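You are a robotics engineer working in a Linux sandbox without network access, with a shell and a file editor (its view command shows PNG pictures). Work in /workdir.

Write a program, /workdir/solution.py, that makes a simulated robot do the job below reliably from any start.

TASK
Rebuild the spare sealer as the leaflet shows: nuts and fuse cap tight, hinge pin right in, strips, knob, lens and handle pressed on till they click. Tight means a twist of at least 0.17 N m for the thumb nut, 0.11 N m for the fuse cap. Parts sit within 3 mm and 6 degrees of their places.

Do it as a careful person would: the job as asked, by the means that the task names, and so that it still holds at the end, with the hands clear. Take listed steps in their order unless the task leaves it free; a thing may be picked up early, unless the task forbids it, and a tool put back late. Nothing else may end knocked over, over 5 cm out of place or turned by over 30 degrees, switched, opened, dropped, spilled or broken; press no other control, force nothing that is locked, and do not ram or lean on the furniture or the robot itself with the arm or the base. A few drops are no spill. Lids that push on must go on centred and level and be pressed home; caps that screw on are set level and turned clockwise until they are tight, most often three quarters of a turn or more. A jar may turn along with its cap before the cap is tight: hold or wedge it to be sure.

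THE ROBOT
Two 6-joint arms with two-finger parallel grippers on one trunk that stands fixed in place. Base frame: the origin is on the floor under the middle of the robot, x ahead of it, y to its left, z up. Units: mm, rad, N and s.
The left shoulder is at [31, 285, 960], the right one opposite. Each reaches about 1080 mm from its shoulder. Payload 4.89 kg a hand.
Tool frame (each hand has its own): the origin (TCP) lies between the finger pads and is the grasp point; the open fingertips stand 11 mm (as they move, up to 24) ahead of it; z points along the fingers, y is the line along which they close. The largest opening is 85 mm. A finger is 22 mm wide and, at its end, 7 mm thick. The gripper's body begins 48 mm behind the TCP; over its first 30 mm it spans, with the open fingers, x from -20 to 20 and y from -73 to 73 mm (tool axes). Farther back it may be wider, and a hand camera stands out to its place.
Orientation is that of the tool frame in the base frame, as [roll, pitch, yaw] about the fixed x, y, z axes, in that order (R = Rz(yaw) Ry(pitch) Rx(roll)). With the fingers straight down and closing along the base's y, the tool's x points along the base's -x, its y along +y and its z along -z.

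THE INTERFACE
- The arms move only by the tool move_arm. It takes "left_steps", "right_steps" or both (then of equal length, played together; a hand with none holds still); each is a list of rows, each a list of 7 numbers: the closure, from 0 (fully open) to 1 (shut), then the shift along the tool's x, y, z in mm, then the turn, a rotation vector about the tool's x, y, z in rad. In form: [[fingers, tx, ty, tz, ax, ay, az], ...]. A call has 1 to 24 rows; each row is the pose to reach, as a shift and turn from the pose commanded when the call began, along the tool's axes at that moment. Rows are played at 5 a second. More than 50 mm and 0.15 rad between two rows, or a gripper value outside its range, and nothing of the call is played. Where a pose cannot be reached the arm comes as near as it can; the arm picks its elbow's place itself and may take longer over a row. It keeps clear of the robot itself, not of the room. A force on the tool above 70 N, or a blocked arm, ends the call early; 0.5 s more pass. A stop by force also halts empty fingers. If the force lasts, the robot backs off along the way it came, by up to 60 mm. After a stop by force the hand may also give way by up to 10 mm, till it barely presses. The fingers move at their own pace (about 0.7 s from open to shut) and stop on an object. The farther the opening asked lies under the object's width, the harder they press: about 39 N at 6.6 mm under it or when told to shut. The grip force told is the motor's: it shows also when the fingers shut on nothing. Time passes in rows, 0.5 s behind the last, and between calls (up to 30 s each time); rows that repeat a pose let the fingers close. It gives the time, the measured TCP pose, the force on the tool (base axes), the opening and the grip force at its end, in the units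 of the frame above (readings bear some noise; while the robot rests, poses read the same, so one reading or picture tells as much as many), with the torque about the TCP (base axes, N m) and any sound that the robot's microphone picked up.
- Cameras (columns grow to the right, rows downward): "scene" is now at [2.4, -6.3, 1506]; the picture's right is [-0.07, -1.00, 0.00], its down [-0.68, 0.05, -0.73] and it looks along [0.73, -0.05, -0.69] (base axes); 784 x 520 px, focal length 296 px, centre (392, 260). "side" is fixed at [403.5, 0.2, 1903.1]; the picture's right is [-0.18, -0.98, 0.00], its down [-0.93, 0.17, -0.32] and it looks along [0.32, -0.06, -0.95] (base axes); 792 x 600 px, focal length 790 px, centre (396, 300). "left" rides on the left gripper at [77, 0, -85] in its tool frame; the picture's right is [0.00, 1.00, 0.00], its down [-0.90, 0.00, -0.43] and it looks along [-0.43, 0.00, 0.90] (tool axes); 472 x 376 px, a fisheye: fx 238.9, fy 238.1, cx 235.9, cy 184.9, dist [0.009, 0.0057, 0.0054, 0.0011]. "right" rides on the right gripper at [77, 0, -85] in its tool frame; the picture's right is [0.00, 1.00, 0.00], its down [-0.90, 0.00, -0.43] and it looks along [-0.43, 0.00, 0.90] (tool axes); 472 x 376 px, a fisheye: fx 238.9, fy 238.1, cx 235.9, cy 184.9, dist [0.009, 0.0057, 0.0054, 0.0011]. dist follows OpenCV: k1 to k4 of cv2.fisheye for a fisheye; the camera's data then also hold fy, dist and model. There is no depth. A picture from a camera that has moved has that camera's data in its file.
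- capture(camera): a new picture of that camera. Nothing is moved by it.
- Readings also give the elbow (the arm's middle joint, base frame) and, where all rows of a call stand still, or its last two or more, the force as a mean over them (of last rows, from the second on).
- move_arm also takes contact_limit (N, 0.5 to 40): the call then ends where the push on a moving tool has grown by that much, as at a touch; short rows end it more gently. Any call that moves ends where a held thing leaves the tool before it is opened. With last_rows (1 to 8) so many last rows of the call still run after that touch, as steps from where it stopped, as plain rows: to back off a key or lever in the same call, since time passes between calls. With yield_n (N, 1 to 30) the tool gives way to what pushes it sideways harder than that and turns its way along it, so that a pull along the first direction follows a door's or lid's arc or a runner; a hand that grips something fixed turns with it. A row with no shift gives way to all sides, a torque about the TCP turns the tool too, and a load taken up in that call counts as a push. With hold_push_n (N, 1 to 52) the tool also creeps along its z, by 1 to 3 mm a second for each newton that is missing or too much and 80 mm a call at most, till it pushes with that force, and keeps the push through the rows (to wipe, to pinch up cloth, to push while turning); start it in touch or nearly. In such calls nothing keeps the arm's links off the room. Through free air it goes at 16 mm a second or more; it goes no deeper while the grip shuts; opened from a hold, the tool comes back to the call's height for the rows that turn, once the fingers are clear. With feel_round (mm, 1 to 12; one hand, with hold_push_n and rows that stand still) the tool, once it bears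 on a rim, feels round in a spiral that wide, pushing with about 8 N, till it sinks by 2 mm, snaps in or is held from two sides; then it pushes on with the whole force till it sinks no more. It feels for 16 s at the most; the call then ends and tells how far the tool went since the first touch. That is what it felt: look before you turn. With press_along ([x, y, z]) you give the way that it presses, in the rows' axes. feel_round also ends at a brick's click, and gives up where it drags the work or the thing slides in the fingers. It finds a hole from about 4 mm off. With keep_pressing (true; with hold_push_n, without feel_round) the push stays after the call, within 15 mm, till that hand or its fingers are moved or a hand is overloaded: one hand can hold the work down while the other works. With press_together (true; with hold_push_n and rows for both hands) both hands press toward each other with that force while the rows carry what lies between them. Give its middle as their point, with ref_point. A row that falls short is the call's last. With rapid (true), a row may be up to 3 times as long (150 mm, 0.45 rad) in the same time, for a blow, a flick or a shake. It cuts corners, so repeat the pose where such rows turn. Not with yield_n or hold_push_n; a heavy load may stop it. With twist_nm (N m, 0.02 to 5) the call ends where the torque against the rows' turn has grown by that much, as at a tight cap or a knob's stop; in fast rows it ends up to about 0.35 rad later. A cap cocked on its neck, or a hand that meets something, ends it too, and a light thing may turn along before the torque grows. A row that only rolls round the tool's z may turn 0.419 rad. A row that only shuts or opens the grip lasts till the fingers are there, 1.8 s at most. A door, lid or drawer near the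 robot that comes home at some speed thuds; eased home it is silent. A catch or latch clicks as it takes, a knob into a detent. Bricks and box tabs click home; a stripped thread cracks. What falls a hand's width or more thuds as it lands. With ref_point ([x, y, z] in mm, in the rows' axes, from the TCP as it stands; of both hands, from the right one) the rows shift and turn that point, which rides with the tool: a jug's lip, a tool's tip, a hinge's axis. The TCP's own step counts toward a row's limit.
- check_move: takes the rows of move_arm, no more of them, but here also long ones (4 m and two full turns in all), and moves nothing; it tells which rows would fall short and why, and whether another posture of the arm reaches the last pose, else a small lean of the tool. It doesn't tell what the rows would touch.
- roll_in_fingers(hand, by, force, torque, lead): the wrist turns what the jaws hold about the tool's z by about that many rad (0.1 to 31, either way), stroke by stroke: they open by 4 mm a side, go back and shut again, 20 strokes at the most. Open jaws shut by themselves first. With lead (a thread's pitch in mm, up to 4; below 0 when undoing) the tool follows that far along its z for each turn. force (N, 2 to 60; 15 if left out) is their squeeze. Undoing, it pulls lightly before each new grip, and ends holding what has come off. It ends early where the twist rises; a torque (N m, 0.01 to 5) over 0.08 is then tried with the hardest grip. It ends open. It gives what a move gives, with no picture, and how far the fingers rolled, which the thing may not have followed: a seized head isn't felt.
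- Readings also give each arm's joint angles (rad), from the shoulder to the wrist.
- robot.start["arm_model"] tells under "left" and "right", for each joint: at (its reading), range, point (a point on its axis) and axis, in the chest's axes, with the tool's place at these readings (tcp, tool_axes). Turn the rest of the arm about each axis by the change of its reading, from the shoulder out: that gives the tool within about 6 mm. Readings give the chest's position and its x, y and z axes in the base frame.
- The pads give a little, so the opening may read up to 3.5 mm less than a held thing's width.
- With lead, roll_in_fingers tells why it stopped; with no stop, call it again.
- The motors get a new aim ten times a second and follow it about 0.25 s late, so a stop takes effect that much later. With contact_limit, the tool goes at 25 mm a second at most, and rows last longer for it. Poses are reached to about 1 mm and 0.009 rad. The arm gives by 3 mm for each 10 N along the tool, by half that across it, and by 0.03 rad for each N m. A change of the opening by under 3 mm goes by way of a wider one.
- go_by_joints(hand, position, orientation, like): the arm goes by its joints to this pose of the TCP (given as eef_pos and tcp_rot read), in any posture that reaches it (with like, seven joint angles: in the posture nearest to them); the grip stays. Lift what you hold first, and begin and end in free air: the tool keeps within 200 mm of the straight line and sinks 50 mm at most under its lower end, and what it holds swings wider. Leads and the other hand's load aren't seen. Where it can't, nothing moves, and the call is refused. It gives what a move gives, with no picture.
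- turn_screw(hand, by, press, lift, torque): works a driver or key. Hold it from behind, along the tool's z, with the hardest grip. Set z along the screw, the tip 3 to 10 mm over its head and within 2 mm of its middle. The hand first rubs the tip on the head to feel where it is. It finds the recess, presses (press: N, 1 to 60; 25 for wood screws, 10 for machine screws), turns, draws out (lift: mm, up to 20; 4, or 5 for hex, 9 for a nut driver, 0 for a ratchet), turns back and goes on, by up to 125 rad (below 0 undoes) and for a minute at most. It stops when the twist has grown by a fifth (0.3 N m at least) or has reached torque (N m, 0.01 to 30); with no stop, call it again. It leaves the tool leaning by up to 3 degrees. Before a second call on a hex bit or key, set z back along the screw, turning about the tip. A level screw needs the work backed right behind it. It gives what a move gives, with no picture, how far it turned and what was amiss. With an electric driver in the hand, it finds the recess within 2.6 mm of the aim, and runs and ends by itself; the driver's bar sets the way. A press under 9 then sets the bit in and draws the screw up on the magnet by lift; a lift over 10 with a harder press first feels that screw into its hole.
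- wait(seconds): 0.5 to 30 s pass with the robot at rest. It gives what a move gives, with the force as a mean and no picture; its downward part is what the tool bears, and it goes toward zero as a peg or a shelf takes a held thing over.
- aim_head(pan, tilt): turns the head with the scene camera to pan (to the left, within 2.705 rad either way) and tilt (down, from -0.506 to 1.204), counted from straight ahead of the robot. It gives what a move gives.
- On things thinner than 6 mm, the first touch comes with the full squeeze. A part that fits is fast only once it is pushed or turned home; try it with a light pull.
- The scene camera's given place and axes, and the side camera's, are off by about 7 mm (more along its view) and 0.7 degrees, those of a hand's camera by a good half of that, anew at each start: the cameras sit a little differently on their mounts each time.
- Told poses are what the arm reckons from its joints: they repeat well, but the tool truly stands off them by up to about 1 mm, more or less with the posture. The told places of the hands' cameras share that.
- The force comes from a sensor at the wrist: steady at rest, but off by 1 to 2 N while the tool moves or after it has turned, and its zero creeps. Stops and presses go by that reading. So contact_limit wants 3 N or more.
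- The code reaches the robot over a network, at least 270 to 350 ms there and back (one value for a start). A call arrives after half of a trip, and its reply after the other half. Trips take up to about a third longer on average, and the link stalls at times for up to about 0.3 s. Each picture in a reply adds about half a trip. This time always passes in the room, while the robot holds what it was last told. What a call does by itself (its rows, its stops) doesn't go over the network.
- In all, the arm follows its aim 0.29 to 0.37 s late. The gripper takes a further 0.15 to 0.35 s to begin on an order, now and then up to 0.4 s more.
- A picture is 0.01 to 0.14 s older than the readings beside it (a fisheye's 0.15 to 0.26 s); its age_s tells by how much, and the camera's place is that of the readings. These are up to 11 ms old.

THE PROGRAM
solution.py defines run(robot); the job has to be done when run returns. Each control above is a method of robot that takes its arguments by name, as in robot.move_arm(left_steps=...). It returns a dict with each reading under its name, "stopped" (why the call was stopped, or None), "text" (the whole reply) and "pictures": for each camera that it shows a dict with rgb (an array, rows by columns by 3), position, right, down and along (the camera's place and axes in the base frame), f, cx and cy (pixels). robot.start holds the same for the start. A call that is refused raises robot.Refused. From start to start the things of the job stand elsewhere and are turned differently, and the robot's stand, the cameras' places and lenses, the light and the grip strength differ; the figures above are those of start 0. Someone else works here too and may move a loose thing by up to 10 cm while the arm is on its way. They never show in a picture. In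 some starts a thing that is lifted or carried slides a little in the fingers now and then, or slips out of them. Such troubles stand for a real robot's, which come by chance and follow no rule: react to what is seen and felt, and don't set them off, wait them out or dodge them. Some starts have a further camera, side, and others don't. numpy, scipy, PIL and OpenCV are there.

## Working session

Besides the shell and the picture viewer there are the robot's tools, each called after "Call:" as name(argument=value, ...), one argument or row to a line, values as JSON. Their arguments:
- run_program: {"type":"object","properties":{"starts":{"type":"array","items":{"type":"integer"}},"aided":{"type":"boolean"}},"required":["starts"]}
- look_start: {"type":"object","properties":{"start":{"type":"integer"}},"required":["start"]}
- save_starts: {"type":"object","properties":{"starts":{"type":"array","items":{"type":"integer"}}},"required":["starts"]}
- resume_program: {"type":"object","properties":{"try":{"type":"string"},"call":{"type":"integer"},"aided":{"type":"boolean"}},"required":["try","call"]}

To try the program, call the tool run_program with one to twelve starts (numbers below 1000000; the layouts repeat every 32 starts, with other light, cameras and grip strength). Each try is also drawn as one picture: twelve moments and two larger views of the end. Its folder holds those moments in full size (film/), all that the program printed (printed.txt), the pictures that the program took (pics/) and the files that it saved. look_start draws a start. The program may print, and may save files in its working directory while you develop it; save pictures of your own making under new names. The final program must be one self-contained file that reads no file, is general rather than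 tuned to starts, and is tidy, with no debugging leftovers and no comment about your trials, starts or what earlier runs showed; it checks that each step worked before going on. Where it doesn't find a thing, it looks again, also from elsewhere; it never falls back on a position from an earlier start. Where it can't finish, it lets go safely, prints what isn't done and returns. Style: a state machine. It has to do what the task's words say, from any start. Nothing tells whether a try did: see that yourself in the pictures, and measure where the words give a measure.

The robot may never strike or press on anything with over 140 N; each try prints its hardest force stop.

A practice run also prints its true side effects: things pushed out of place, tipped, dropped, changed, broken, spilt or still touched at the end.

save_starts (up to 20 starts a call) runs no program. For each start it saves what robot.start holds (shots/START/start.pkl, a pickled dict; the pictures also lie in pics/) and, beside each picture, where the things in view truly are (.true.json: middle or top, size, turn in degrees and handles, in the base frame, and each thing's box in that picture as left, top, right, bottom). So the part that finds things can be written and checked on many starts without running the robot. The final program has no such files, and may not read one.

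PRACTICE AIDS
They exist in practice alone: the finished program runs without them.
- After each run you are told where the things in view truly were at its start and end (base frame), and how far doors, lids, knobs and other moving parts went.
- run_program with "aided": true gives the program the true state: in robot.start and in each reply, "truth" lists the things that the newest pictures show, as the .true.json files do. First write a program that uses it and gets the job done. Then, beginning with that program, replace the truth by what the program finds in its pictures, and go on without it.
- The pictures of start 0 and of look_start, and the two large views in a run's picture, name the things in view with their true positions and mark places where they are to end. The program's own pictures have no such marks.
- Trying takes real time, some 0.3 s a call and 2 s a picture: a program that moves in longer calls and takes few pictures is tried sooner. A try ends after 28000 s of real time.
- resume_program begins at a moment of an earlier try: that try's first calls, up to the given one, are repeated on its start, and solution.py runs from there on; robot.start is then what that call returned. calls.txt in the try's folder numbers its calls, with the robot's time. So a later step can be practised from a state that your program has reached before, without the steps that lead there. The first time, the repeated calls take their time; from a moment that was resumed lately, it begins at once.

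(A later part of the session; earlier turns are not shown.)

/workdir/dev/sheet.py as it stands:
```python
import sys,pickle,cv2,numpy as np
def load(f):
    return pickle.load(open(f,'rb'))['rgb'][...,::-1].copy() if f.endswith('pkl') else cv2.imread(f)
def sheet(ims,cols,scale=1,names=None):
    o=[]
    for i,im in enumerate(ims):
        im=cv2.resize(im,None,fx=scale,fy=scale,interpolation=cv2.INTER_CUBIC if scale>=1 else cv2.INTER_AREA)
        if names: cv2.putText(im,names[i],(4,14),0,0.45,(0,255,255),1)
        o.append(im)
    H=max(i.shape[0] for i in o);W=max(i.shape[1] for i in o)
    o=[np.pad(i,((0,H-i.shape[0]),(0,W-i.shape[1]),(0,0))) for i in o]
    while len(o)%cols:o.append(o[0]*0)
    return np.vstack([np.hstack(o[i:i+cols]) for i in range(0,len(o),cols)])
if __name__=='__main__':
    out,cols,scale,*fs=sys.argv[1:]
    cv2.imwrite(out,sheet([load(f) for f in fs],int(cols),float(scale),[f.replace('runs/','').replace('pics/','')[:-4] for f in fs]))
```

```bash
cd /workdir && ls -la . dev && cat dev/build.py dev/lib.py && cat dev/p1_shapes.py
```

```text
.:
total 84
drwxr-xr-x  8 agent agent  4096 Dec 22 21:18 .
drwxr-xr-x 22 root  root   4096 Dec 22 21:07 ..
drwxr-xr-x  3 agent agent  4096 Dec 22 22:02 dev
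drwxr-xr-x  2 agent agent  4096 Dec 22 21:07 pics
drwxr-xr-x 22 agent agent  4096 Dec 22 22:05 runs
drwxr-xr-x 34 agent agent  4096 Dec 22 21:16 shots
-rw-r--r--  1 agent agent 51691 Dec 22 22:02 solution.py
drwxr-xr-x  3 agent agent  4096 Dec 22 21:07 start0
drwxr-xr-x  2 agent agent  4096 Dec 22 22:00 v

dev:
total 124
drwxr-xr-x 3 agent agent  4096 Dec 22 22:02 .
drwxr-xr-x 8 agent agent  4096 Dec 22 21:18 ..
drwxr-xr-x 2 agent agent  4096 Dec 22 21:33 __pycache__
-rw-r--r-- 1 agent agent   344 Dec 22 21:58 build.py
-rw-r--r-- 1 agent agent 10490 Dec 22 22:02 coarse.pkl
-rw-r--r-- 1 agent agent  2498 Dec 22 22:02 e_survey.py
-rw-r--r-- 1 agent agent  1243 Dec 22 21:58 lib.py
-rw-r--r-- 1 agent agent  2152 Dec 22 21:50 m2.pkl
-rw-r--r-- 1 agent agent  2648 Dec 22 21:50 m2.py
-rw-r--r-- 1 agent agent  3704 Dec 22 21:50 m3.py
-rw-r--r-- 1 agent agent  4806 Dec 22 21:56 meas.py
-rw-r--r-- 1 agent agent  7558 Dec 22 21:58 p1_shapes.py
-rw-r--r-- 1 agent agent  7833 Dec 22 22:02 p2_model.py
-rw-r--r-- 1 agent agent 15054 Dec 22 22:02 p3_vision.py
-rw-r--r-- 1 agent agent 12976 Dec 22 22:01 p4_plan.py
-rw-r--r-- 1 agent agent  5762 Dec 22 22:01 p5_hand.py
-rw-r--r-- 1 agent agent   876 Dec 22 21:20 sheet.py
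-rw-r--r-- 1 agent agent  4849 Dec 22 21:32 x.py
import glob,sys
def source(): return '\n\n'.join(open(f).read().rstrip('\n')+'\n' for f in sorted(glob.glob('/workdir/dev/p[0-9]_*.py')))
if __name__=='__main__':
    s=source()
    for f in sys.argv[1:]: s+='\n\n'+open(f).read()
    open('/workdir/solution.py','w').write(s); compile(s,'solution.py','exec'); print(len(s.split('\n')),'lines')
import os
os.environ['OPENBLAS_NUM_THREADS']='1'
import glob,pickle,json,time,sys
for _f in sorted(glob.glob('/workdir/dev/p[0-9]_*.py')): exec(compile(open(_f).read(),_f,'exec'))
from sheet import sheet
np.set_printoptions(precision=2,suppress=True,linewidth=170)
def draw(v,items,centre=None,r=None,size=400,text=''):
    """items: list of (shape,T)"""
    uv=np.vstack([v.project(apply(T,sh.outline(apply(inverse(T),v.C[:3,3]))[0])) for sh,T in items])
    if centre is None: c=(uv.max(0)+uv.min(0))/2; r=r or np.ptp(uv,axis=0).max()/2+10
    elif len(centre)==2: c=np.array(centre,float)
    else: c=v.project(np.array(centre,float))
    k=size/2/r; A=np.array([[k,0,size/2-k*c[0]],[0,k,size/2-k*c[1]]])
    im=cv2.warpAffine(v.rgb[...,::-1].copy(),A,(size,size),flags=cv2.INTER_CUBIC)
    for q in (uv-c)*k+size/2:
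        if np.abs(q).max()<3000: cv2.circle(im,tuple(np.round(q*16).astype(int)),10,(255,0,255),-1,cv2.LINE_AA,4)
    cv2.putText(im,text,(3,12),0,0.42,(0,255,255),1)
    return im
def xyzr(T): return np.r_[T[:3,3],turn_vector(T[:3,:3])/DEG]
def true_things(s):
    return list({(t['name'],tuple(t['centre'])):t for f in glob.glob(f'/workdir/shots/{s%32}/pics/*.true.json') for t in json.load(open(f))['things']}.values())
from dataclasses import dataclass
from enum import Enum, auto
from functools import cached_property, lru_cache
from itertools import product

import cv2
import numpy as np

cv2.setNumThreads(1)

# --------------------------------------------------------------------------
# Poses: 4 x 4 matrices, mm and rad
# --------------------------------------------------------------------------
X, Y, Z = np.eye(3)
DEG = np.pi / 180


def turn(vector):
    return cv2.Rodrigues(np.asarray(vector, float))[0]


def turn_vector(R):
    return cv2.Rodrigues(np.ascontiguousarray(R, float))[0].ravel()


def pose(p=(0, 0, 0), R=None):
    T = np.eye(4)
    T[:3, 3] = p
    if R is not None:
        T[:3, :3] = R
    return T


def flat(x, y, z, yaw=0.0):
    return pose((x, y, z), turn(Z * yaw))


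def inverse(T):
    return pose(-T[:3, :3].T @ T[:3, 3], T[:3, :3].T)


def apply(T, points):
    return np.asarray(points) @ T[:3, :3].T + T[:3, 3]


def shifted(T, shift):
    return pose(T[:3, 3] + shift, T[:3, :3])


def about(point, vector):
    """The motion that turns by a rotation vector about a point."""
    R = turn(vector)
    return pose(point - R @ point, R)


def yaw_of(T):
    return np.arctan2(T[1, 0], T[0, 0])


def wrap(angle):
    return (angle + np.pi) % (2 * np.pi) - np.pi


def norm(v):
    return np.sqrt(np.einsum('...i,...i', v, v))


def unit(v):
    return v / np.maximum(norm(v), 1e-9)[..., None]


# --------------------------------------------------------------------------
# Shapes made of boxes and cylinders
# --------------------------------------------------------------------------
class Solid:
    """A box, or a cylinder along its own z. A solid of no colour only adds its outline."""

    def __init__(self, T, half, is_round, colour):
        self.T, self.half, self.is_round, self.colour = T, np.array(half, float), is_round, colour

    def edges(self):
        """Points on the sharp edges, and the edges' directions there."""
        points, ways = [], []
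        if self.is_round:
            a = np.linspace(0, 2 * np.pi, int(np.clip(3 * self.half[0], 12, 32)), endpoint=False)
            ring = np.c_[np.cos(a), np.sin(a), 0 * a]
            for z in {-self.half[2], self.half[2]}:
                points.append(ring * self.half[0] + Z * z)
                ways.append(np.cross(Z, ring))
        else:
            for i, way in enumerate(np.eye(3)):
                n = int(min(self.half[i] / 1.4, 8 + self.half[i] / 5))
                along = ((np.arange(n) + 1) / (n + 1) * 2 - 1)[:, None] * way
                for a, b in ((1, 1), (1, -1), (-1, 1), (-1, -1)):
                    points.append((along + np.roll((0, a, b), i)) * self.half)
                    ways.append(np.tile(way, (n, 1)))
        return apply(self.T, np.vstack(points)), np.vstack(ways) @ self.T[:3, :3].T

    def flanks(self, eye):
        """Points on the two lines that bound a cylinder as seen from the eye."""
        e = apply(inverse(self.T), eye)
        r, n = self.half[0], int(min(self.half[2] / 1.2, 14))
        spread = np.arccos(min(r / max(norm(e[:2]), 1e-6), 1))
        a = np.repeat(np.arctan2(e[1], e[0]) + np.array([-spread, spread]), n)
        z = np.tile(((np.arange(n) + 1) / (n + 1) * 2 - 1) * self.half[2], 2)
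        return apply(self.T, np.c_[r * np.cos(a), r * np.sin(a), z]), np.tile(self.T[:3, 2], (2 * n, 1))


def box(x, y, z, colour):
    """A box from three spans; a single number is a width about zero."""
    spans = np.array([(-s / 2, s / 2) if np.isscalar(s) else sorted(s) for s in (x, y, z)])
    return Solid(pose(spans.mean(1)), np.ptp(spans, axis=1) / 2, False, colour)


def rod(diameter, span, colour, at=(0, 0, 0), axis=Z):
    """A cylinder over a span along an axis through a point."""
    R = turn(np.cross(Z, axis) * np.pi / 2)
    return Solid(pose(np.array(at) + axis * np.mean(span), R),
                 (diameter / 2, diameter / 2, abs(span[1] - span[0]) / 2), True, colour)


def link(a, b, thickness, width):
    """A box between two joints in the y-z plane."""
    a, b = np.array([0, *a], float), np.array([0, *b], float)
    R = turn(X * np.arctan2(b[2] - a[2], b[1] - a[1]))
    return Solid(pose((a + b) / 2, R), np.array([width, norm(b - a) + 0.8 * thickness, thickness]) / 2, False, 'black')


class Shape:
    def __init__(self, *solids):
        self.solids = solids
        self.R = np.array([s.T[:3, :3] for s in solids])
        self.centre = np.array([s.T[:3, 3] for s in solids])
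        self.half = np.array([s.half for s in solids])
        self.is_round = np.array([s.is_round for s in solids])
        self.colours = np.array([s.colour or '' for s in solids])

    @cached_property
    def edges(self):
        return tuple(np.vstack(p) for p in zip(*(s.edges() for s in self.solids)))

    @cached_property
    def middle(self):
        return (self.edges[0].min(0) + self.edges[0].max(0)) / 2

    @cached_property
    def radius(self):
        return norm(self.edges[0] - self.middle).max()

    def moved(self, T):
        return [Solid(T @ s.T, s.half, s.is_round, s.colour) for s in self.solids]

    def local(self, points):
        return (np.atleast_2d(points) - self.centre[:, None]) @ self.R

    def distance(self, points):
        """How far the points lie outside the shape; below zero inside it."""
        q = np.abs(self.local(points))
        k = self.is_round
        q[k, :, 0], q[k, :, 1] = norm(q[k, :, :2]), 0
        q -= self.half[:, None]
        return (norm(np.maximum(q, 0)) + np.minimum(q.max(2), 0)).min(0)

    def cast(self, eyes, rays, grow=0.0):
        """For each solid and ray: the multiple of the ray at which it enters (inf: it misses)."""
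        o = self.local(eyes).astype(np.float32)
        d = np.atleast_2d(rays).astype(np.float32) @ self.R.astype(np.float32) + np.float32(1e-9)
        o, d = np.broadcast_arrays(o, d)
        half = np.maximum(self.half + grow, 0.01)[:, None].astype(np.float32)
        mid, span = -o / d, half / np.abs(d)
        k = self.is_round
        if k.any():
            dd = d[k, :, 0] ** 2 + d[k, :, 1] ** 2
            miss = (o[k, :, 0] * d[k, :, 1] - o[k, :, 1] * d[k, :, 0]) ** 2 / dd
            chord = (half[k, :, 0] ** 2 - miss) / dd
            mid[k, :, 0] = mid[k, :, 1] = -(o[k, :, 0] * d[k, :, 0] + o[k, :, 1] * d[k, :, 1]) / dd
            span[k, :, 0] = span[k, :, 1] = np.sign(chord) * np.sqrt(np.abs(chord))
        a, b = mid - span, mid + span
        enter = np.maximum(np.maximum(a[..., 0], a[..., 1]), a[..., 2])
        leave = np.minimum(np.minimum(b[..., 0], b[..., 1]), b[..., 2])
        return np.where((enter <= leave) & (enter > 0), enter, np.inf)

    def paint(self, eyes, rays):
        """The colour that each ray meets ('' for none), and at which multiple of the ray."""
        hits = self.cast(eyes, rays)
        hits[self.colours == ''] = np.inf
        return np.where(np.isfinite(hits.min(0)), self.colours[hits.argmin(0)], ''), hits.min(0)

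    def outline(self, eye):
        """The edge points that the eye sees, and the edges' directions."""
        pieces = [self.edges] + [s.flanks(eye) for s in self.solids if s.is_round and s.colour]
        points, ways = (np.vstack(p) for p in zip(*pieces))
        seen = self.cast(eye, points - eye, -0.15).min(0) > 1 - 0.3 / norm(points - eye)
        return points[seen], ways[seen]


def lattice(xs, ys, z):
    """The points of a level grid, indexed by x and then y."""
    x, y = np.meshgrid(xs, ys, indexing='ij')
    return np.stack([x, y, np.full(x.shape, z)], axis=-1).astype(np.float32)
```

```bash
cd /workdir && cat dev/p2_model.py dev/p3_vision.py
```

```text
# --------------------------------------------------------------------------
# The bench. Its frame has the origin on the table under the middle of the
# sealer, x towards the leaflet, y to the left and z up.
# --------------------------------------------------------------------------
BENCH_HEIGHT = 740.0                       # a first guess; it is measured by touch
BENCH_X, BENCH_Y = (-290, 310), (-660, 660)
DECK = 50.0
LINE = 30.0                                # x of the sealing line
STUDS = (135.0, -105.0)
HINGE = np.array([LINE, -160.0, DECK + 40])


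def on_deck(height):
    return DECK, DECK + height


def ring(outer, bore, span, colour, at=(0, 0, 0)):
    return [rod(outer, span, colour, at), rod(bore, (span[1], span[1]), None, at)]


def sealer_fittings():
    solids = ring(23.7, 16.6, on_deck(11.5), 'black', (LINE, 176, 0))
    solids += ring(19.6, 10.2, on_deck(23.6), 'black', (-38, 0, 0))
    solids += [rod(9.6, on_deck(8), 'white', (-38, -65, 0))]
    solids += [rod(5.3, on_deck(35), 'brass', (LINE, y, 0)) for y in STUDS]
    solids += [rod(4.3, on_deck(8.4), 'white', (x, y, 0)) for x in (9, 51) for y in (75, -45)]
    solids += [box((14, 46), (-175.5, -144.5), on_deck(22), 'blue')]
    for s in (1, -1):
        solids += [box((19, 41), (15 + s * 101, 15 + s * 104.3), on_deck(5), 'black'),
                   box((-35 + s * 16.6, -35 + s * 19.4), (74.6, 125.4), on_deck(8), 'black'),
                   box((-54.4, -15.6), (100 + s * 22.6, 100 + s * 25.4), on_deck(8), 'black'),
                   box((LINE + s * 15.8, LINE + s * 21.8), (-181, -139.7), on_deck(55.5), 'blue'),
                   box((14, 46), (-160 + s * 15.5, -160 + s * 18.4), on_deck(35.5 - s * 7.5), 'blue')]
        solids += [rod(8.7, (s * x, s * x), None, HINGE, X) for x in (15.8, 21.8)]
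        solids += [box((LINE + t * 7.6, LINE + t * 11), (15 + s * 89, 15 + s * 104.3), on_deck(5), 'black')
                   for t in (1, -1)]
    return solids


def racks():
    solids = [box((-233.3, -113.3), 380, (0, 6), 'wood'),
              box((-230, -196), (145, 165), (6, 34), 'wood'),
              box((-230, -196), (-180, -160), (6, 14), 'wood'),
              box((-202.5, -174.5), (-281, -231), (0, 14), 'wood'),
              box((-202.5, -174.5), (-318, -281), (0, 4), 'wood')]
    solids += [box((-168, -113.3), (y - 5, y + 5), (6, 18), 'wood') for y in (65, -65)]
    for x in (-203.5, -171.5):
        solids += [box((x - 3, x + 3), (-340, -318), (0, 12), 'wood')]
        solids += [box((x - 3, x + 3), (y - 3, y + 3), (0, 21), 'wood') for y in (-338, -320)]
    return solids


BODY = box(127, 379, (0, DECK), 'blue')
FEET = [box(160, (y - 12, y + 12), (0, 4), 'white') for y in (150, -150)]
SEALER = Shape(BODY, *sealer_fittings())
FIXTURES = Shape(*SEALER.solids, *FEET, *racks())
LANDMARKS = Shape(*SEALER.solids, racks()[0])
TALL = Shape(BODY, box((8, 52), (-181, -140), on_deck(55), 'blue'))
LEAFLET = Shape(*Shape(box((0, 4), 420, (0, 302), 'white')).moved(pose(R=turn(Y * 24 * DEG))))


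# --------------------------------------------------------------------------
# The parts. A part's frame has its origin under its middle; it goes into its
# place along its own -z.
# --------------------------------------------------------------------------
ROUND = 36


@dataclass(frozen=True)
class Grip:
    """Two opposite faces for the pads: how far apart, and their spans along and up the part."""
    width: float
    along: tuple
    up: tuple
    floor: float = -9.0                    # the fingers stay above this
    yaw: float = 0.0                       # 0: the fingers close along the part's y


@dataclass(frozen=True, eq=False)
class Kind:
    name: str
    shape: Shape
    turns: int                             # like positions in one turn about its z
    grips: tuple
    reversible: bool = False               # alike when upside down


def disc(name, solids, diameter, height, reversible=False):
    return Kind(name, Shape(*solids), ROUND, (Grip(diameter, (0, 0), (0, height)),), reversible)


def holes(diameter, z, places):
    return [rod(diameter, (z, z), None, (x, y, 0)) for x, y in places]


BAR = Kind('insulating bar', Shape(box(200, 14, (0, 14), 'brown')), 2, (Grip(14, (-100, 100), (0, 14)),), True)
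BUSH = disc('ceramic bush', ring(18, 6, (0, 14), 'white'), 18, 14, True)
ELEMENT = Kind('heating element',
               Shape(box(222, 5, (0, 1), 'white'), *ring(18, 6.4, (0, 6), 'orange', (120, 0, 0)),
                     *ring(18, 6.4, (0, 6), 'orange', (-120, 0, 0))),
               2, (Grip(5, (-90, 90), (0, 1)),))
NUT = disc('thumb nut', ring(25, 5.2, (0, 13), 'brass'), 25, 13, True)
COVER = Kind('glass cloth cover',
             Shape(box(170, 60, (0, 1), 'white'), box(170, 22, (1, 17), 'wood'),
                   *holes(5.9, 1, product((60, -60), (21, -21)))),
             2, (Grip(22, (-85, 85), (1, 17), floor=3),))
STRIP = Kind('clamp strip',
             Shape(box(160, 14, (0, 7.5), 'black'), box(60, 5, (7.5, 27), 'black'),
                   *holes(5.3, 7.5, ((60, 0), (-60, 0)))),
             2, (Grip(5, (-30, 30), (7.5, 27), floor=9.5),))
BUFFER = disc('rubber buffer', [rod(16, (0, 42), 'orange')], 16, 42, True)
FUSE = disc('cartridge fuse', [rod(10, (0, 38), 'white')], 10, 38, True)
TIMER = Kind('timer module',
             Shape(box(32, 44, (0, 26), 'white'), box((-21, -16), 28, (15, 21), 'red'), rod(4.7, (26, 35), 'white')),
             1, (Grip(44, (-16, 16), (0, 26)),))
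LENS = disc('lens', [rod(18, (0, 13), 'red')], 18, 12)
CAP = disc('fuse cap', [rod(28, (0, 27.5), 'grey')], 28, 27)
KNOB = disc('timer knob', [rod(23, (0, 17), 'black'), rod(12.5, (17, 18), 'white')], 23, 17)
ARM = Kind('spare sealer arm',
           Shape(box((-183.5, 153.5), 30, (24, 42), 'blue'), box((153.5, 183.5), 30, (4, 42), 'blue'),
                 box((-86, 73), 12, (0, 24), 'wood'),
                 *[rod(5.7, (42, 52), 'white', (x, 0, 0)) for x in (-164, -114)],
                 *[rod(8.4, (y, y), None, (168.5, 0, 22), Y) for y in (15, -15)]),
           1, (Grip(30, (-45, 65), (24, 42)),))
PIN = Kind('hinge pin', Shape(rod(7.6, (0, 48), 'white'), rod(16, (48, 61), 'white')),
           ROUND, (Grip(16, (0, 0), (48, 61)),))
HANDLE = Kind('handle', Shape(box(83.4, 38.6, (0, 21), 'black')), 2, (Grip(38.6, (-41, 41), (0, 21)),))


# --------------------------------------------------------------------------
# The gripper, in the tool frame
# --------------------------------------------------------------------------
OPENING = 85.0
PAD = (22.0, 38.0)
DOWN = np.diag([-1.0, 1.0, -1.0])
CAMERA = pose((76.8, 0, -84.35), np.array([[0, -0.902735, -0.430197], [1, 0, 0], [0, -0.430197, 0.902735]]))


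def finger_angle(gap):
    return np.arcsin((gap / 2 - 4.9) / 57.15)


def tip_ahead(gap):
    """How far the fingertips stand ahead of the TCP."""
    return 24 - 57.15 * (1 - np.cos(finger_angle(gap)))


def gripper(gap):
    g, t = gap / 2, tip_ahead(gap)
    crank = 0.6 - finger_angle(gap)
    elbow = (30.6 + 31.7 * np.cos(crank), -88 + 31.7 * np.sin(crank))
    finger = Shape(box(PAD[0], (g, g + 7.5), (t - PAD[1], t), 'black'),
                   box(PAD[0], (g + 7, g + 13.5), (t - 42, t - 6), 'black'),
                   link((g + 8, t - 46), (g + 26, t - 51), 15, 28),
                   link((g + 26, t - 52), elbow, 13, 24),
                   link((g + 8, t - 47), (13, -82), 13, 39),
                   link((30.6, -88), elbow, 15, 30))
    return Shape(*finger.solids, *finger.moved(flat(0, 0, 0, np.pi)),
                 box(26, 44, (-82, -48), 'black'), box(60, 84, (-110, -76), 'black'),
                 rod(84, (-200, -98), 'black'), rod(110, (-300, -190), 'black'),
                 box((60, 102), 46, (-120, -79), 'black'), box((30, 80), 36, (-130, -105), 'black'),
                 box((-57, -29), 38, (-127, -78), 'black'))
# --------------------------------------------------------------------------
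# Pictures
# --------------------------------------------------------------------------
# Hues as multiples of the table's colour, which takes out light and colour cast.
HUES = (('table', (1.00, 1.00, 1.00)), ('blue', (0.86, 1.03, 1.11)), ('neutral', (1.13, 0.99, 0.88)),
        ('neutral', (1.19, 0.99, 0.82)), ('wood', (1.39, 0.97, 0.64)), ('brown', (1.48, 0.86, 0.66)),
        ('brass', (1.50, 1.09, 0.41)), ('brass', (1.25, 1.20, 0.55)), ('orange', (1.69, 0.89, 0.42)),
        ('red', (1.90, 0.58, 0.52)))
SHADES = {'black': (-1.0, 0.9), 'grey': (0.3, 1.9), 'white': (0.42, 9.0)}


def ramp(value, low, high):
    return np.clip((value - low) / (high - low), 0, 1)


def sample(image, uv):
    """An image's values at a two-dimensional array of pixel places."""
    return cv2.remap(image, uv.astype(np.float32), None, cv2.INTER_LINEAR).astype(np.float32)


@lru_cache(maxsize=4)
def pixel_rays(lens, rows, columns):
    """The ray of every second pixel, in the camera's frame."""
    fx, fy, cx, cy, dist = lens
    u, v = np.meshgrid(np.arange(0, columns, 2), np.arange(0, rows, 2))
    q = np.stack([(u - cx) / fx, (v - cy) / fy], axis=-1)
    angle = np.arctan(norm(q))
    for _ in range(8 if dist else 0):
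        angle = norm(q) / np.polyval(dist, angle ** 2)
    return np.dstack([unit(q) * np.sin(angle)[..., None], np.cos(angle)]).astype(np.float32)


def camera_pose(picture):
    axes = np.c_[picture['right'], picture['down'], picture['along']]
    return pose(picture['position'], turn(turn_vector(axes @ DOWN)) @ DOWN)


class View:
    """A picture with its camera's pose C in the bench frame."""

    def __init__(self, picture, C, in_front=None):
        dist = (*picture['dist'][::-1], 1.0) if 'dist' in picture else ()
        self.lens = (picture['f'], picture.get('fy', picture['f']), picture['cx'], picture['cy'], dist)
        self.told, self.C = camera_pose(picture), C
        self.rgb = cv2.GaussianBlur(np.asarray(picture['rgb'], np.uint8), (0, 0), 0.6)
        rays = pixel_rays(self.lens, *self.rgb.shape[:2])
        clear = rays[..., 2] > np.cos(1.03)
        if in_front:
            clear &= np.isinf(in_front.cast(np.zeros(3), rays.reshape(-1, 3), 0.4).min(0)).reshape(clear.shape)
        self.clear = cv2.erode(cv2.resize(clear * np.uint8(255), self.rgb.shape[1::-1]), np.ones((3, 3)), borderValue=0)
        self.table = self.table_colour(rays[clear][::7], self.rgb[::2, ::2][clear][::7])
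        self.likeness = self.classify()

    def table_colour(self, rays, pixels):
        """The commonest bluish colour where the bare table should be."""
        rays = rays @ self.C[:3, :3].T
        x, y, _ = (self.C[:3, 3] + rays * (self.C[2, 3] / np.maximum(-rays[:, 2:], 1e-6))).T
        bare = (np.abs(x) < -BENCH_X[0]) & (np.abs(y) < BENCH_Y[1])
        bare &= np.isinf(Shape(BODY).cast(self.C[:3, 3], rays, 5)[0])
        pixels = pixels[bare if bare.sum() > 150 else slice(None)] + 1.0
        blueness = np.log(pixels[:, 2] / pixels[:, 0])
        trials = np.percentile(blueness, np.arange(40, 96, 2))
        alike = np.abs(blueness - trials[:, None]) < 0.06
        return np.median(pixels[alike[alike.sum(1).argmax()]], axis=0).astype(np.float32)

    def classify(self):
        """For each colour of the models, an image of how well the pixels fit it (0 to 255)."""
        codes, index = np.unique((self.rgb.reshape(-1, 3) // 3) @ [1 << 16, 1 << 8, 1], return_inverse=True)
        rgb = (np.c_[codes >> 16, codes >> 8 & 255, codes & 255] * 3 + 1).astype(np.float32)
        c, trust = rgb / self.table, np.where(rgb < 248, 1, 0.05).astype(np.float32)
        level = c.mean(1)
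        misses = []
        for _, hue in HUES:
            hue = np.float32(hue)
            shade = (c * trust) @ hue / (trust @ hue ** 2)
            miss = shade[:, None] * hue - c
            misses.append(norm(np.where(rgb < 248, miss, np.minimum(miss, 0.25 * miss))) / (0.06 * level + 0.02))
        misses = np.square(misses)
        odds = np.exp((misses.min(0) - misses) / 2)
        dark = ramp(level, 0.42, 0.3)
        fits = {}
        for (name, _), share in zip(HUES, odds / odds.sum(0)):
            fits[name] = fits.get(name, 0) + share
        neutral = np.maximum(fits.pop('neutral'), dark * ramp(c[:, 0] / level, 1.45, 1.25))
        for name, (low, high) in SHADES.items():
            fits[name] = neutral * ramp(level, low - 0.08, low + 0.08) * ramp(level, high + 0.1, high - 0.1)
        for name in ('table', 'blue'):
            fits[name] = fits[name] * (1 - dark)
        return {name: (fit * 255).astype(np.uint8)[index].reshape(self.rgb.shape[:2]) for name, fit in fits.items()}

    def project(self, points, C=None):
        fx, fy, cx, cy, dist = self.lens
        q = apply(inverse(self.C if C is None else C).astype(points.dtype), points)
        r = np.maximum(norm(q[..., :2]), 1e-6)
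        angle = np.minimum(np.arctan2(r, q[..., 2]), 1.5)
        scale = (angle * np.polyval(dist, angle ** 2) if dist else np.tan(angle)) / r
        return np.stack([q[..., 0] * scale * fx + cx, q[..., 1] * scale * fy + cy], axis=-1)

    def shows(self, points, screens=None):
        """Which of these points are in the picture and not hidden."""
        shown = sample(self.clear, self.project(points)[None])[0] > 127
        if screens is not None and shown.any():
            rays = points[shown] - self.C[:3, 3]
            shown[shown] = screens.cast(self.C[:3, 3], rays).min(0) > 1 - 4 / norm(rays)
        return shown


# --------------------------------------------------------------------------
# Fitting shapes to the edges in pictures
# --------------------------------------------------------------------------
COARSE = (9, 6, 4, 3, 2, 2)                # how far edges are sought in each round, in pixels
FINE = (4, 3, 2, 2)
FARTHEST = 450


class Trace:
    """The edges of a shape as found in one view; C is the camera's pose in the shape's frame."""

    def __init__(self, shape, view, C, reach, screens, farthest):
        self.view = view
        eye = C[:3, 3]
        points, ways = shape.outline(eye)
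        shown = view.shows(apply(view.C @ inverse(C), points), screens) & (norm(points - eye) < farthest)
        self.share = shown.mean() if shown.sum() > 5 else 0.0
        if not self.share:
            return
        self.points = points = points[shown]
        side = unit(np.cross(ways[shown], points - eye))
        inner, outer = (shape.paint(eye, points + s * side - eye)[0] for s in (-0.4, 0.4))
        swap = (inner == '') | ((inner == 'blue') & (outer != ''))
        side[swap] *= -1
        self.border = inner != outer
        colours = np.where(swap, outer, inner)

        uv = view.project(points, C)
        along = unit(view.project(points + 0.2 * ways[shown], C) - uv)
        normal = along[:, ::-1] * [1, -1]
        self.normal = normal * np.sign(np.sum(normal * (view.project(points + 0.2 * side, C) - uv), 1))[:, None]
        steps = np.arange(-reach - 2.5, reach + 2.6, 0.5)
        lines = uv[:, None] + steps[:, None] * self.normal[:, None]
        own = np.zeros(lines.shape[:2])
        for colour in set(colours) - {''}:
            own[colours == colour] = sample(view.likeness[colour], lines[colours == colour]) / 255
        own = (own[:, :-2] + own[:, 1:-1] + own[:, 2:]) / 3
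        inside, outside = own[:, :-8], own[:, 8:]

        tone = np.sqrt(sum(sample(view.rgb, lines + k * along[:, None]) for k in (-1, 0, 1)) / (3 * view.table))
        change = tone[:, 2:] - tone[:, :-2]
        slope = norm(3 * change - 2 * change.mean(2, keepdims=True))[:, 3:-3]
        before, here, after = slope[:, :-2], slope[:, 1:-1], slope[:, 2:]
        steps = steps[5:-5]
        agrees = np.where(self.border[:, None], 0.15 + inside * (1 - outside), 0.4 * (reach <= 3))
        worth = ((here >= after) & (here > before)) * ramp(here, 0.012, 0.06) * agrees
        j = (worth * np.sqrt(here) * np.exp(-np.square(steps / reach))).argmax(1)
        i = np.arange(len(j))
        bend = np.minimum(before - 2 * here + after, -1e-9)[i, j]
        offset = steps[j] + np.clip(0.25 * (before - after)[i, j] / bend, -0.5, 0.5)
        self.found, self.weight = uv + offset[:, None] * self.normal, worth[i, j]

        near = np.abs(steps) <= 0.5
        sharp = ramp(np.abs(offset), 1.8, 0.9) * ramp(here[i, j], 0.015, 0.04)
        support = inside[:, near].max(1) * (0.1 + 0.5 * sharp + 0.4 * (1 - outside[:, near].min(1)))
        self.support = support[self.border]

    def misses(self, C):
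        return np.sum((self.view.project(self.points, C) - self.found) * self.normal, 1)


def adjust(shape, views, cameras, sigma, reaches, screens=None, farthest=FARTHEST):
    """Find the unknowns x, of spread sigma, for which cameras(x) see the shape where its edges are.

    Gives x, how well the pictures support the outline (0 to 1) and how many full views of it they hold.
    """
    sigma = np.asarray(sigma, float)
    x = np.zeros(len(sigma))
    support = seen = 0.0
    for reach in reaches:
        traces = [Trace(shape, v, C, reach, screens, farthest) for v, C in zip(views, cameras(x * sigma))]
        used = [t for t in traces if t.share]
        if not used:
            return x * sigma, 0.0, 0.0

        def misses(at):
            return np.concatenate([t.misses(C) for t, C in zip(traces, cameras(at * sigma)) if t.share])

        miss = misses(x)
        slopes = [(misses(x + 0.01 * e) - miss) / 0.01 if s else 0 * miss for e, s in zip(np.eye(len(x)), sigma)]
        swell = 0.4 * np.concatenate([t.border for t in used])       # blur swells or shrinks all outlines alike
        J = np.column_stack(slopes + [swell])
        weight = np.concatenate([t.weight for t in used])
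        step = np.zeros(J.shape[1])
        for scale in (1.0, 0.6, 0.4, 0.3, 0.3, 0.3):
            w = weight / (1 + np.square((miss + J @ step) / (scale * reach)))
            step = -np.linalg.solve(J.T @ (J * w[:, None]) + np.eye(len(step)), J.T @ (w * miss) + np.r_[x, 0])
        x = x + step[:-1]
        supports = np.concatenate([t.support for t in used])
        support, seen = supports.sum() / max(len(supports), 8), sum(t.share for t in used)
    return x * sigma, support, seen


@dataclass
class Match:
    T: np.ndarray
    support: float
    seen: float


def nudged(T, centre, x, axes=np.eye(3)):
    """A pose shifted by x[:3] and turned about a point by x[3:], both along the given axes."""
    return shifted(about(centre, axes @ x[3:]) @ T, axes @ x[:3])


def match(shape, T, views, sigma, reaches, screens=None, centre=None, axes=np.eye(3), farthest=FARTHEST):
    """Fit the pose of a shape that is near T."""
    centre = apply(T, shape.middle) if centre is None else centre

    def cameras(x):
        back = inverse(nudged(T, centre, x, axes))
        return [back @ view.C for view in views]

    x, support, seen = adjust(shape, views, cameras, sigma, reaches, screens, farthest)
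    return Match(nudged(T, centre, x, axes), support, seen)


# --------------------------------------------------------------------------
# Searching
# --------------------------------------------------------------------------
class Atlas:
    """Maps from above, one for each colour and height, merged from several views."""

    def __init__(self, views, x_span, y_span, cell, screens=None, farthest=FARTHEST):
        self.views, self.cell, self.screens, self.farthest = views, cell, screens, farthest
        self.xs, self.ys = np.arange(*x_span, cell), np.arange(*y_span, cell)
        self.levels = {}

    def level(self, z):
        if z not in self.levels:
            grid = lattice(self.xs, self.ys, z)
            total = np.full(grid.shape[:2], 1e-9, np.float32)
            sums = {colour: np.zeros_like(total) for colour in self.views[0].likeness}
            for view in self.views:
                eye = view.C[:3, 3].astype(np.float32)
                spread = np.sqrt(max(self.farthest ** 2 - (eye[2] - z) ** 2, 0))
                window = tuple(slice(*np.searchsorted(axis, [e - spread, e + spread]))
                               for axis, e in zip((self.xs, self.ys), eye))
                rays = grid[window] - eye
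                if not rays.size:
                    continue
                uv = view.project(grid[window])
                weight = sample(view.clear, uv) * (norm(rays) < self.farthest) * np.square(rays[..., 2] / norm(rays))
                if self.screens is not None:
                    weight[weight > 0] *= self.screens.cast(eye, rays[weight > 0]).min(0) > 1
                total[window] += weight
                for colour, image in view.likeness.items():
                    sums[colour][window] += weight * sample(image, uv)
            self.levels[z] = {colour: (s / total).astype(np.uint8) for colour, s in sums.items()}
        return self.levels[z]

    def layer(self, colour, z):
        return self.level(8 * int(z // 8) + 4)[colour].astype(np.float32) / 255

    def score(self, shape):
        """How well a shape that stands over the origin would fit at each cell."""
        n = int(shape.radius / self.cell) + 4
        span = np.arange(-n, n + 1) * self.cell
        colours, depth = shape.paint(lattice(span, span, 500).reshape(-1, 3), -Z)
        colours, height = colours.reshape(2 * n + 1, -1), 500 - depth.reshape(2 * n + 1, -1)
        covered = (colours != '').astype(np.uint8)
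        patches = [(c, colours == c) for c in set(shape.colours) - {''} if np.sum(colours == c) > 0.07 * covered.sum()]
        total = 0
        for colour, patch in patches:
            rim = cv2.dilate(patch.astype(np.uint8), np.ones((7, 7))) > cv2.dilate(covered, np.ones((3, 3)))
            kernel = patch / patch.sum() - 0.8 * rim / max(rim.sum(), 1)
            layer = self.layer(colour, np.median(height[patch]) - 1)
            fit = cv2.filter2D(layer ** 2, -1, kernel, borderType=cv2.BORDER_CONSTANT)
            total = total + np.sqrt(patch.sum()) * np.log(np.maximum(fit, 0) + 0.02)
        return np.exp(total / sum(np.sqrt(patch.sum()) for _, patch in patches))

    def propose(self, shape, stances, count):
        """The likeliest poses of a shape; each is one of the stances, shifted over the bench."""
        peaks = []
        for T in stances:
            T = shifted(T, -apply(T, shape.middle) * (1, 1, 0))
            score = self.score(Shape(*shape.moved(T)))
            for _ in range(3):
                i, j = np.unravel_index(score.argmax(), score.shape)
                peaks.append((score[i, j], shifted(T, (self.xs[i], self.ys[j], 0))))
                score[max(i - 8, 0):i + 9, max(j - 8, 0):j + 9] = -1
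        peaks.sort(key=lambda peak: -peak[0])
        chosen = []
        for score, T in peaks:
            rivals = sum(norm(apply(T - other, shape.middle)[:2]) < 12 + shape.radius / 3 for other in chosen)
            if score > max(0.06, 0.3 * peaks[0][0]) and rivals < 2 and len(chosen) < count:
                chosen.append(T)
        return chosen
```

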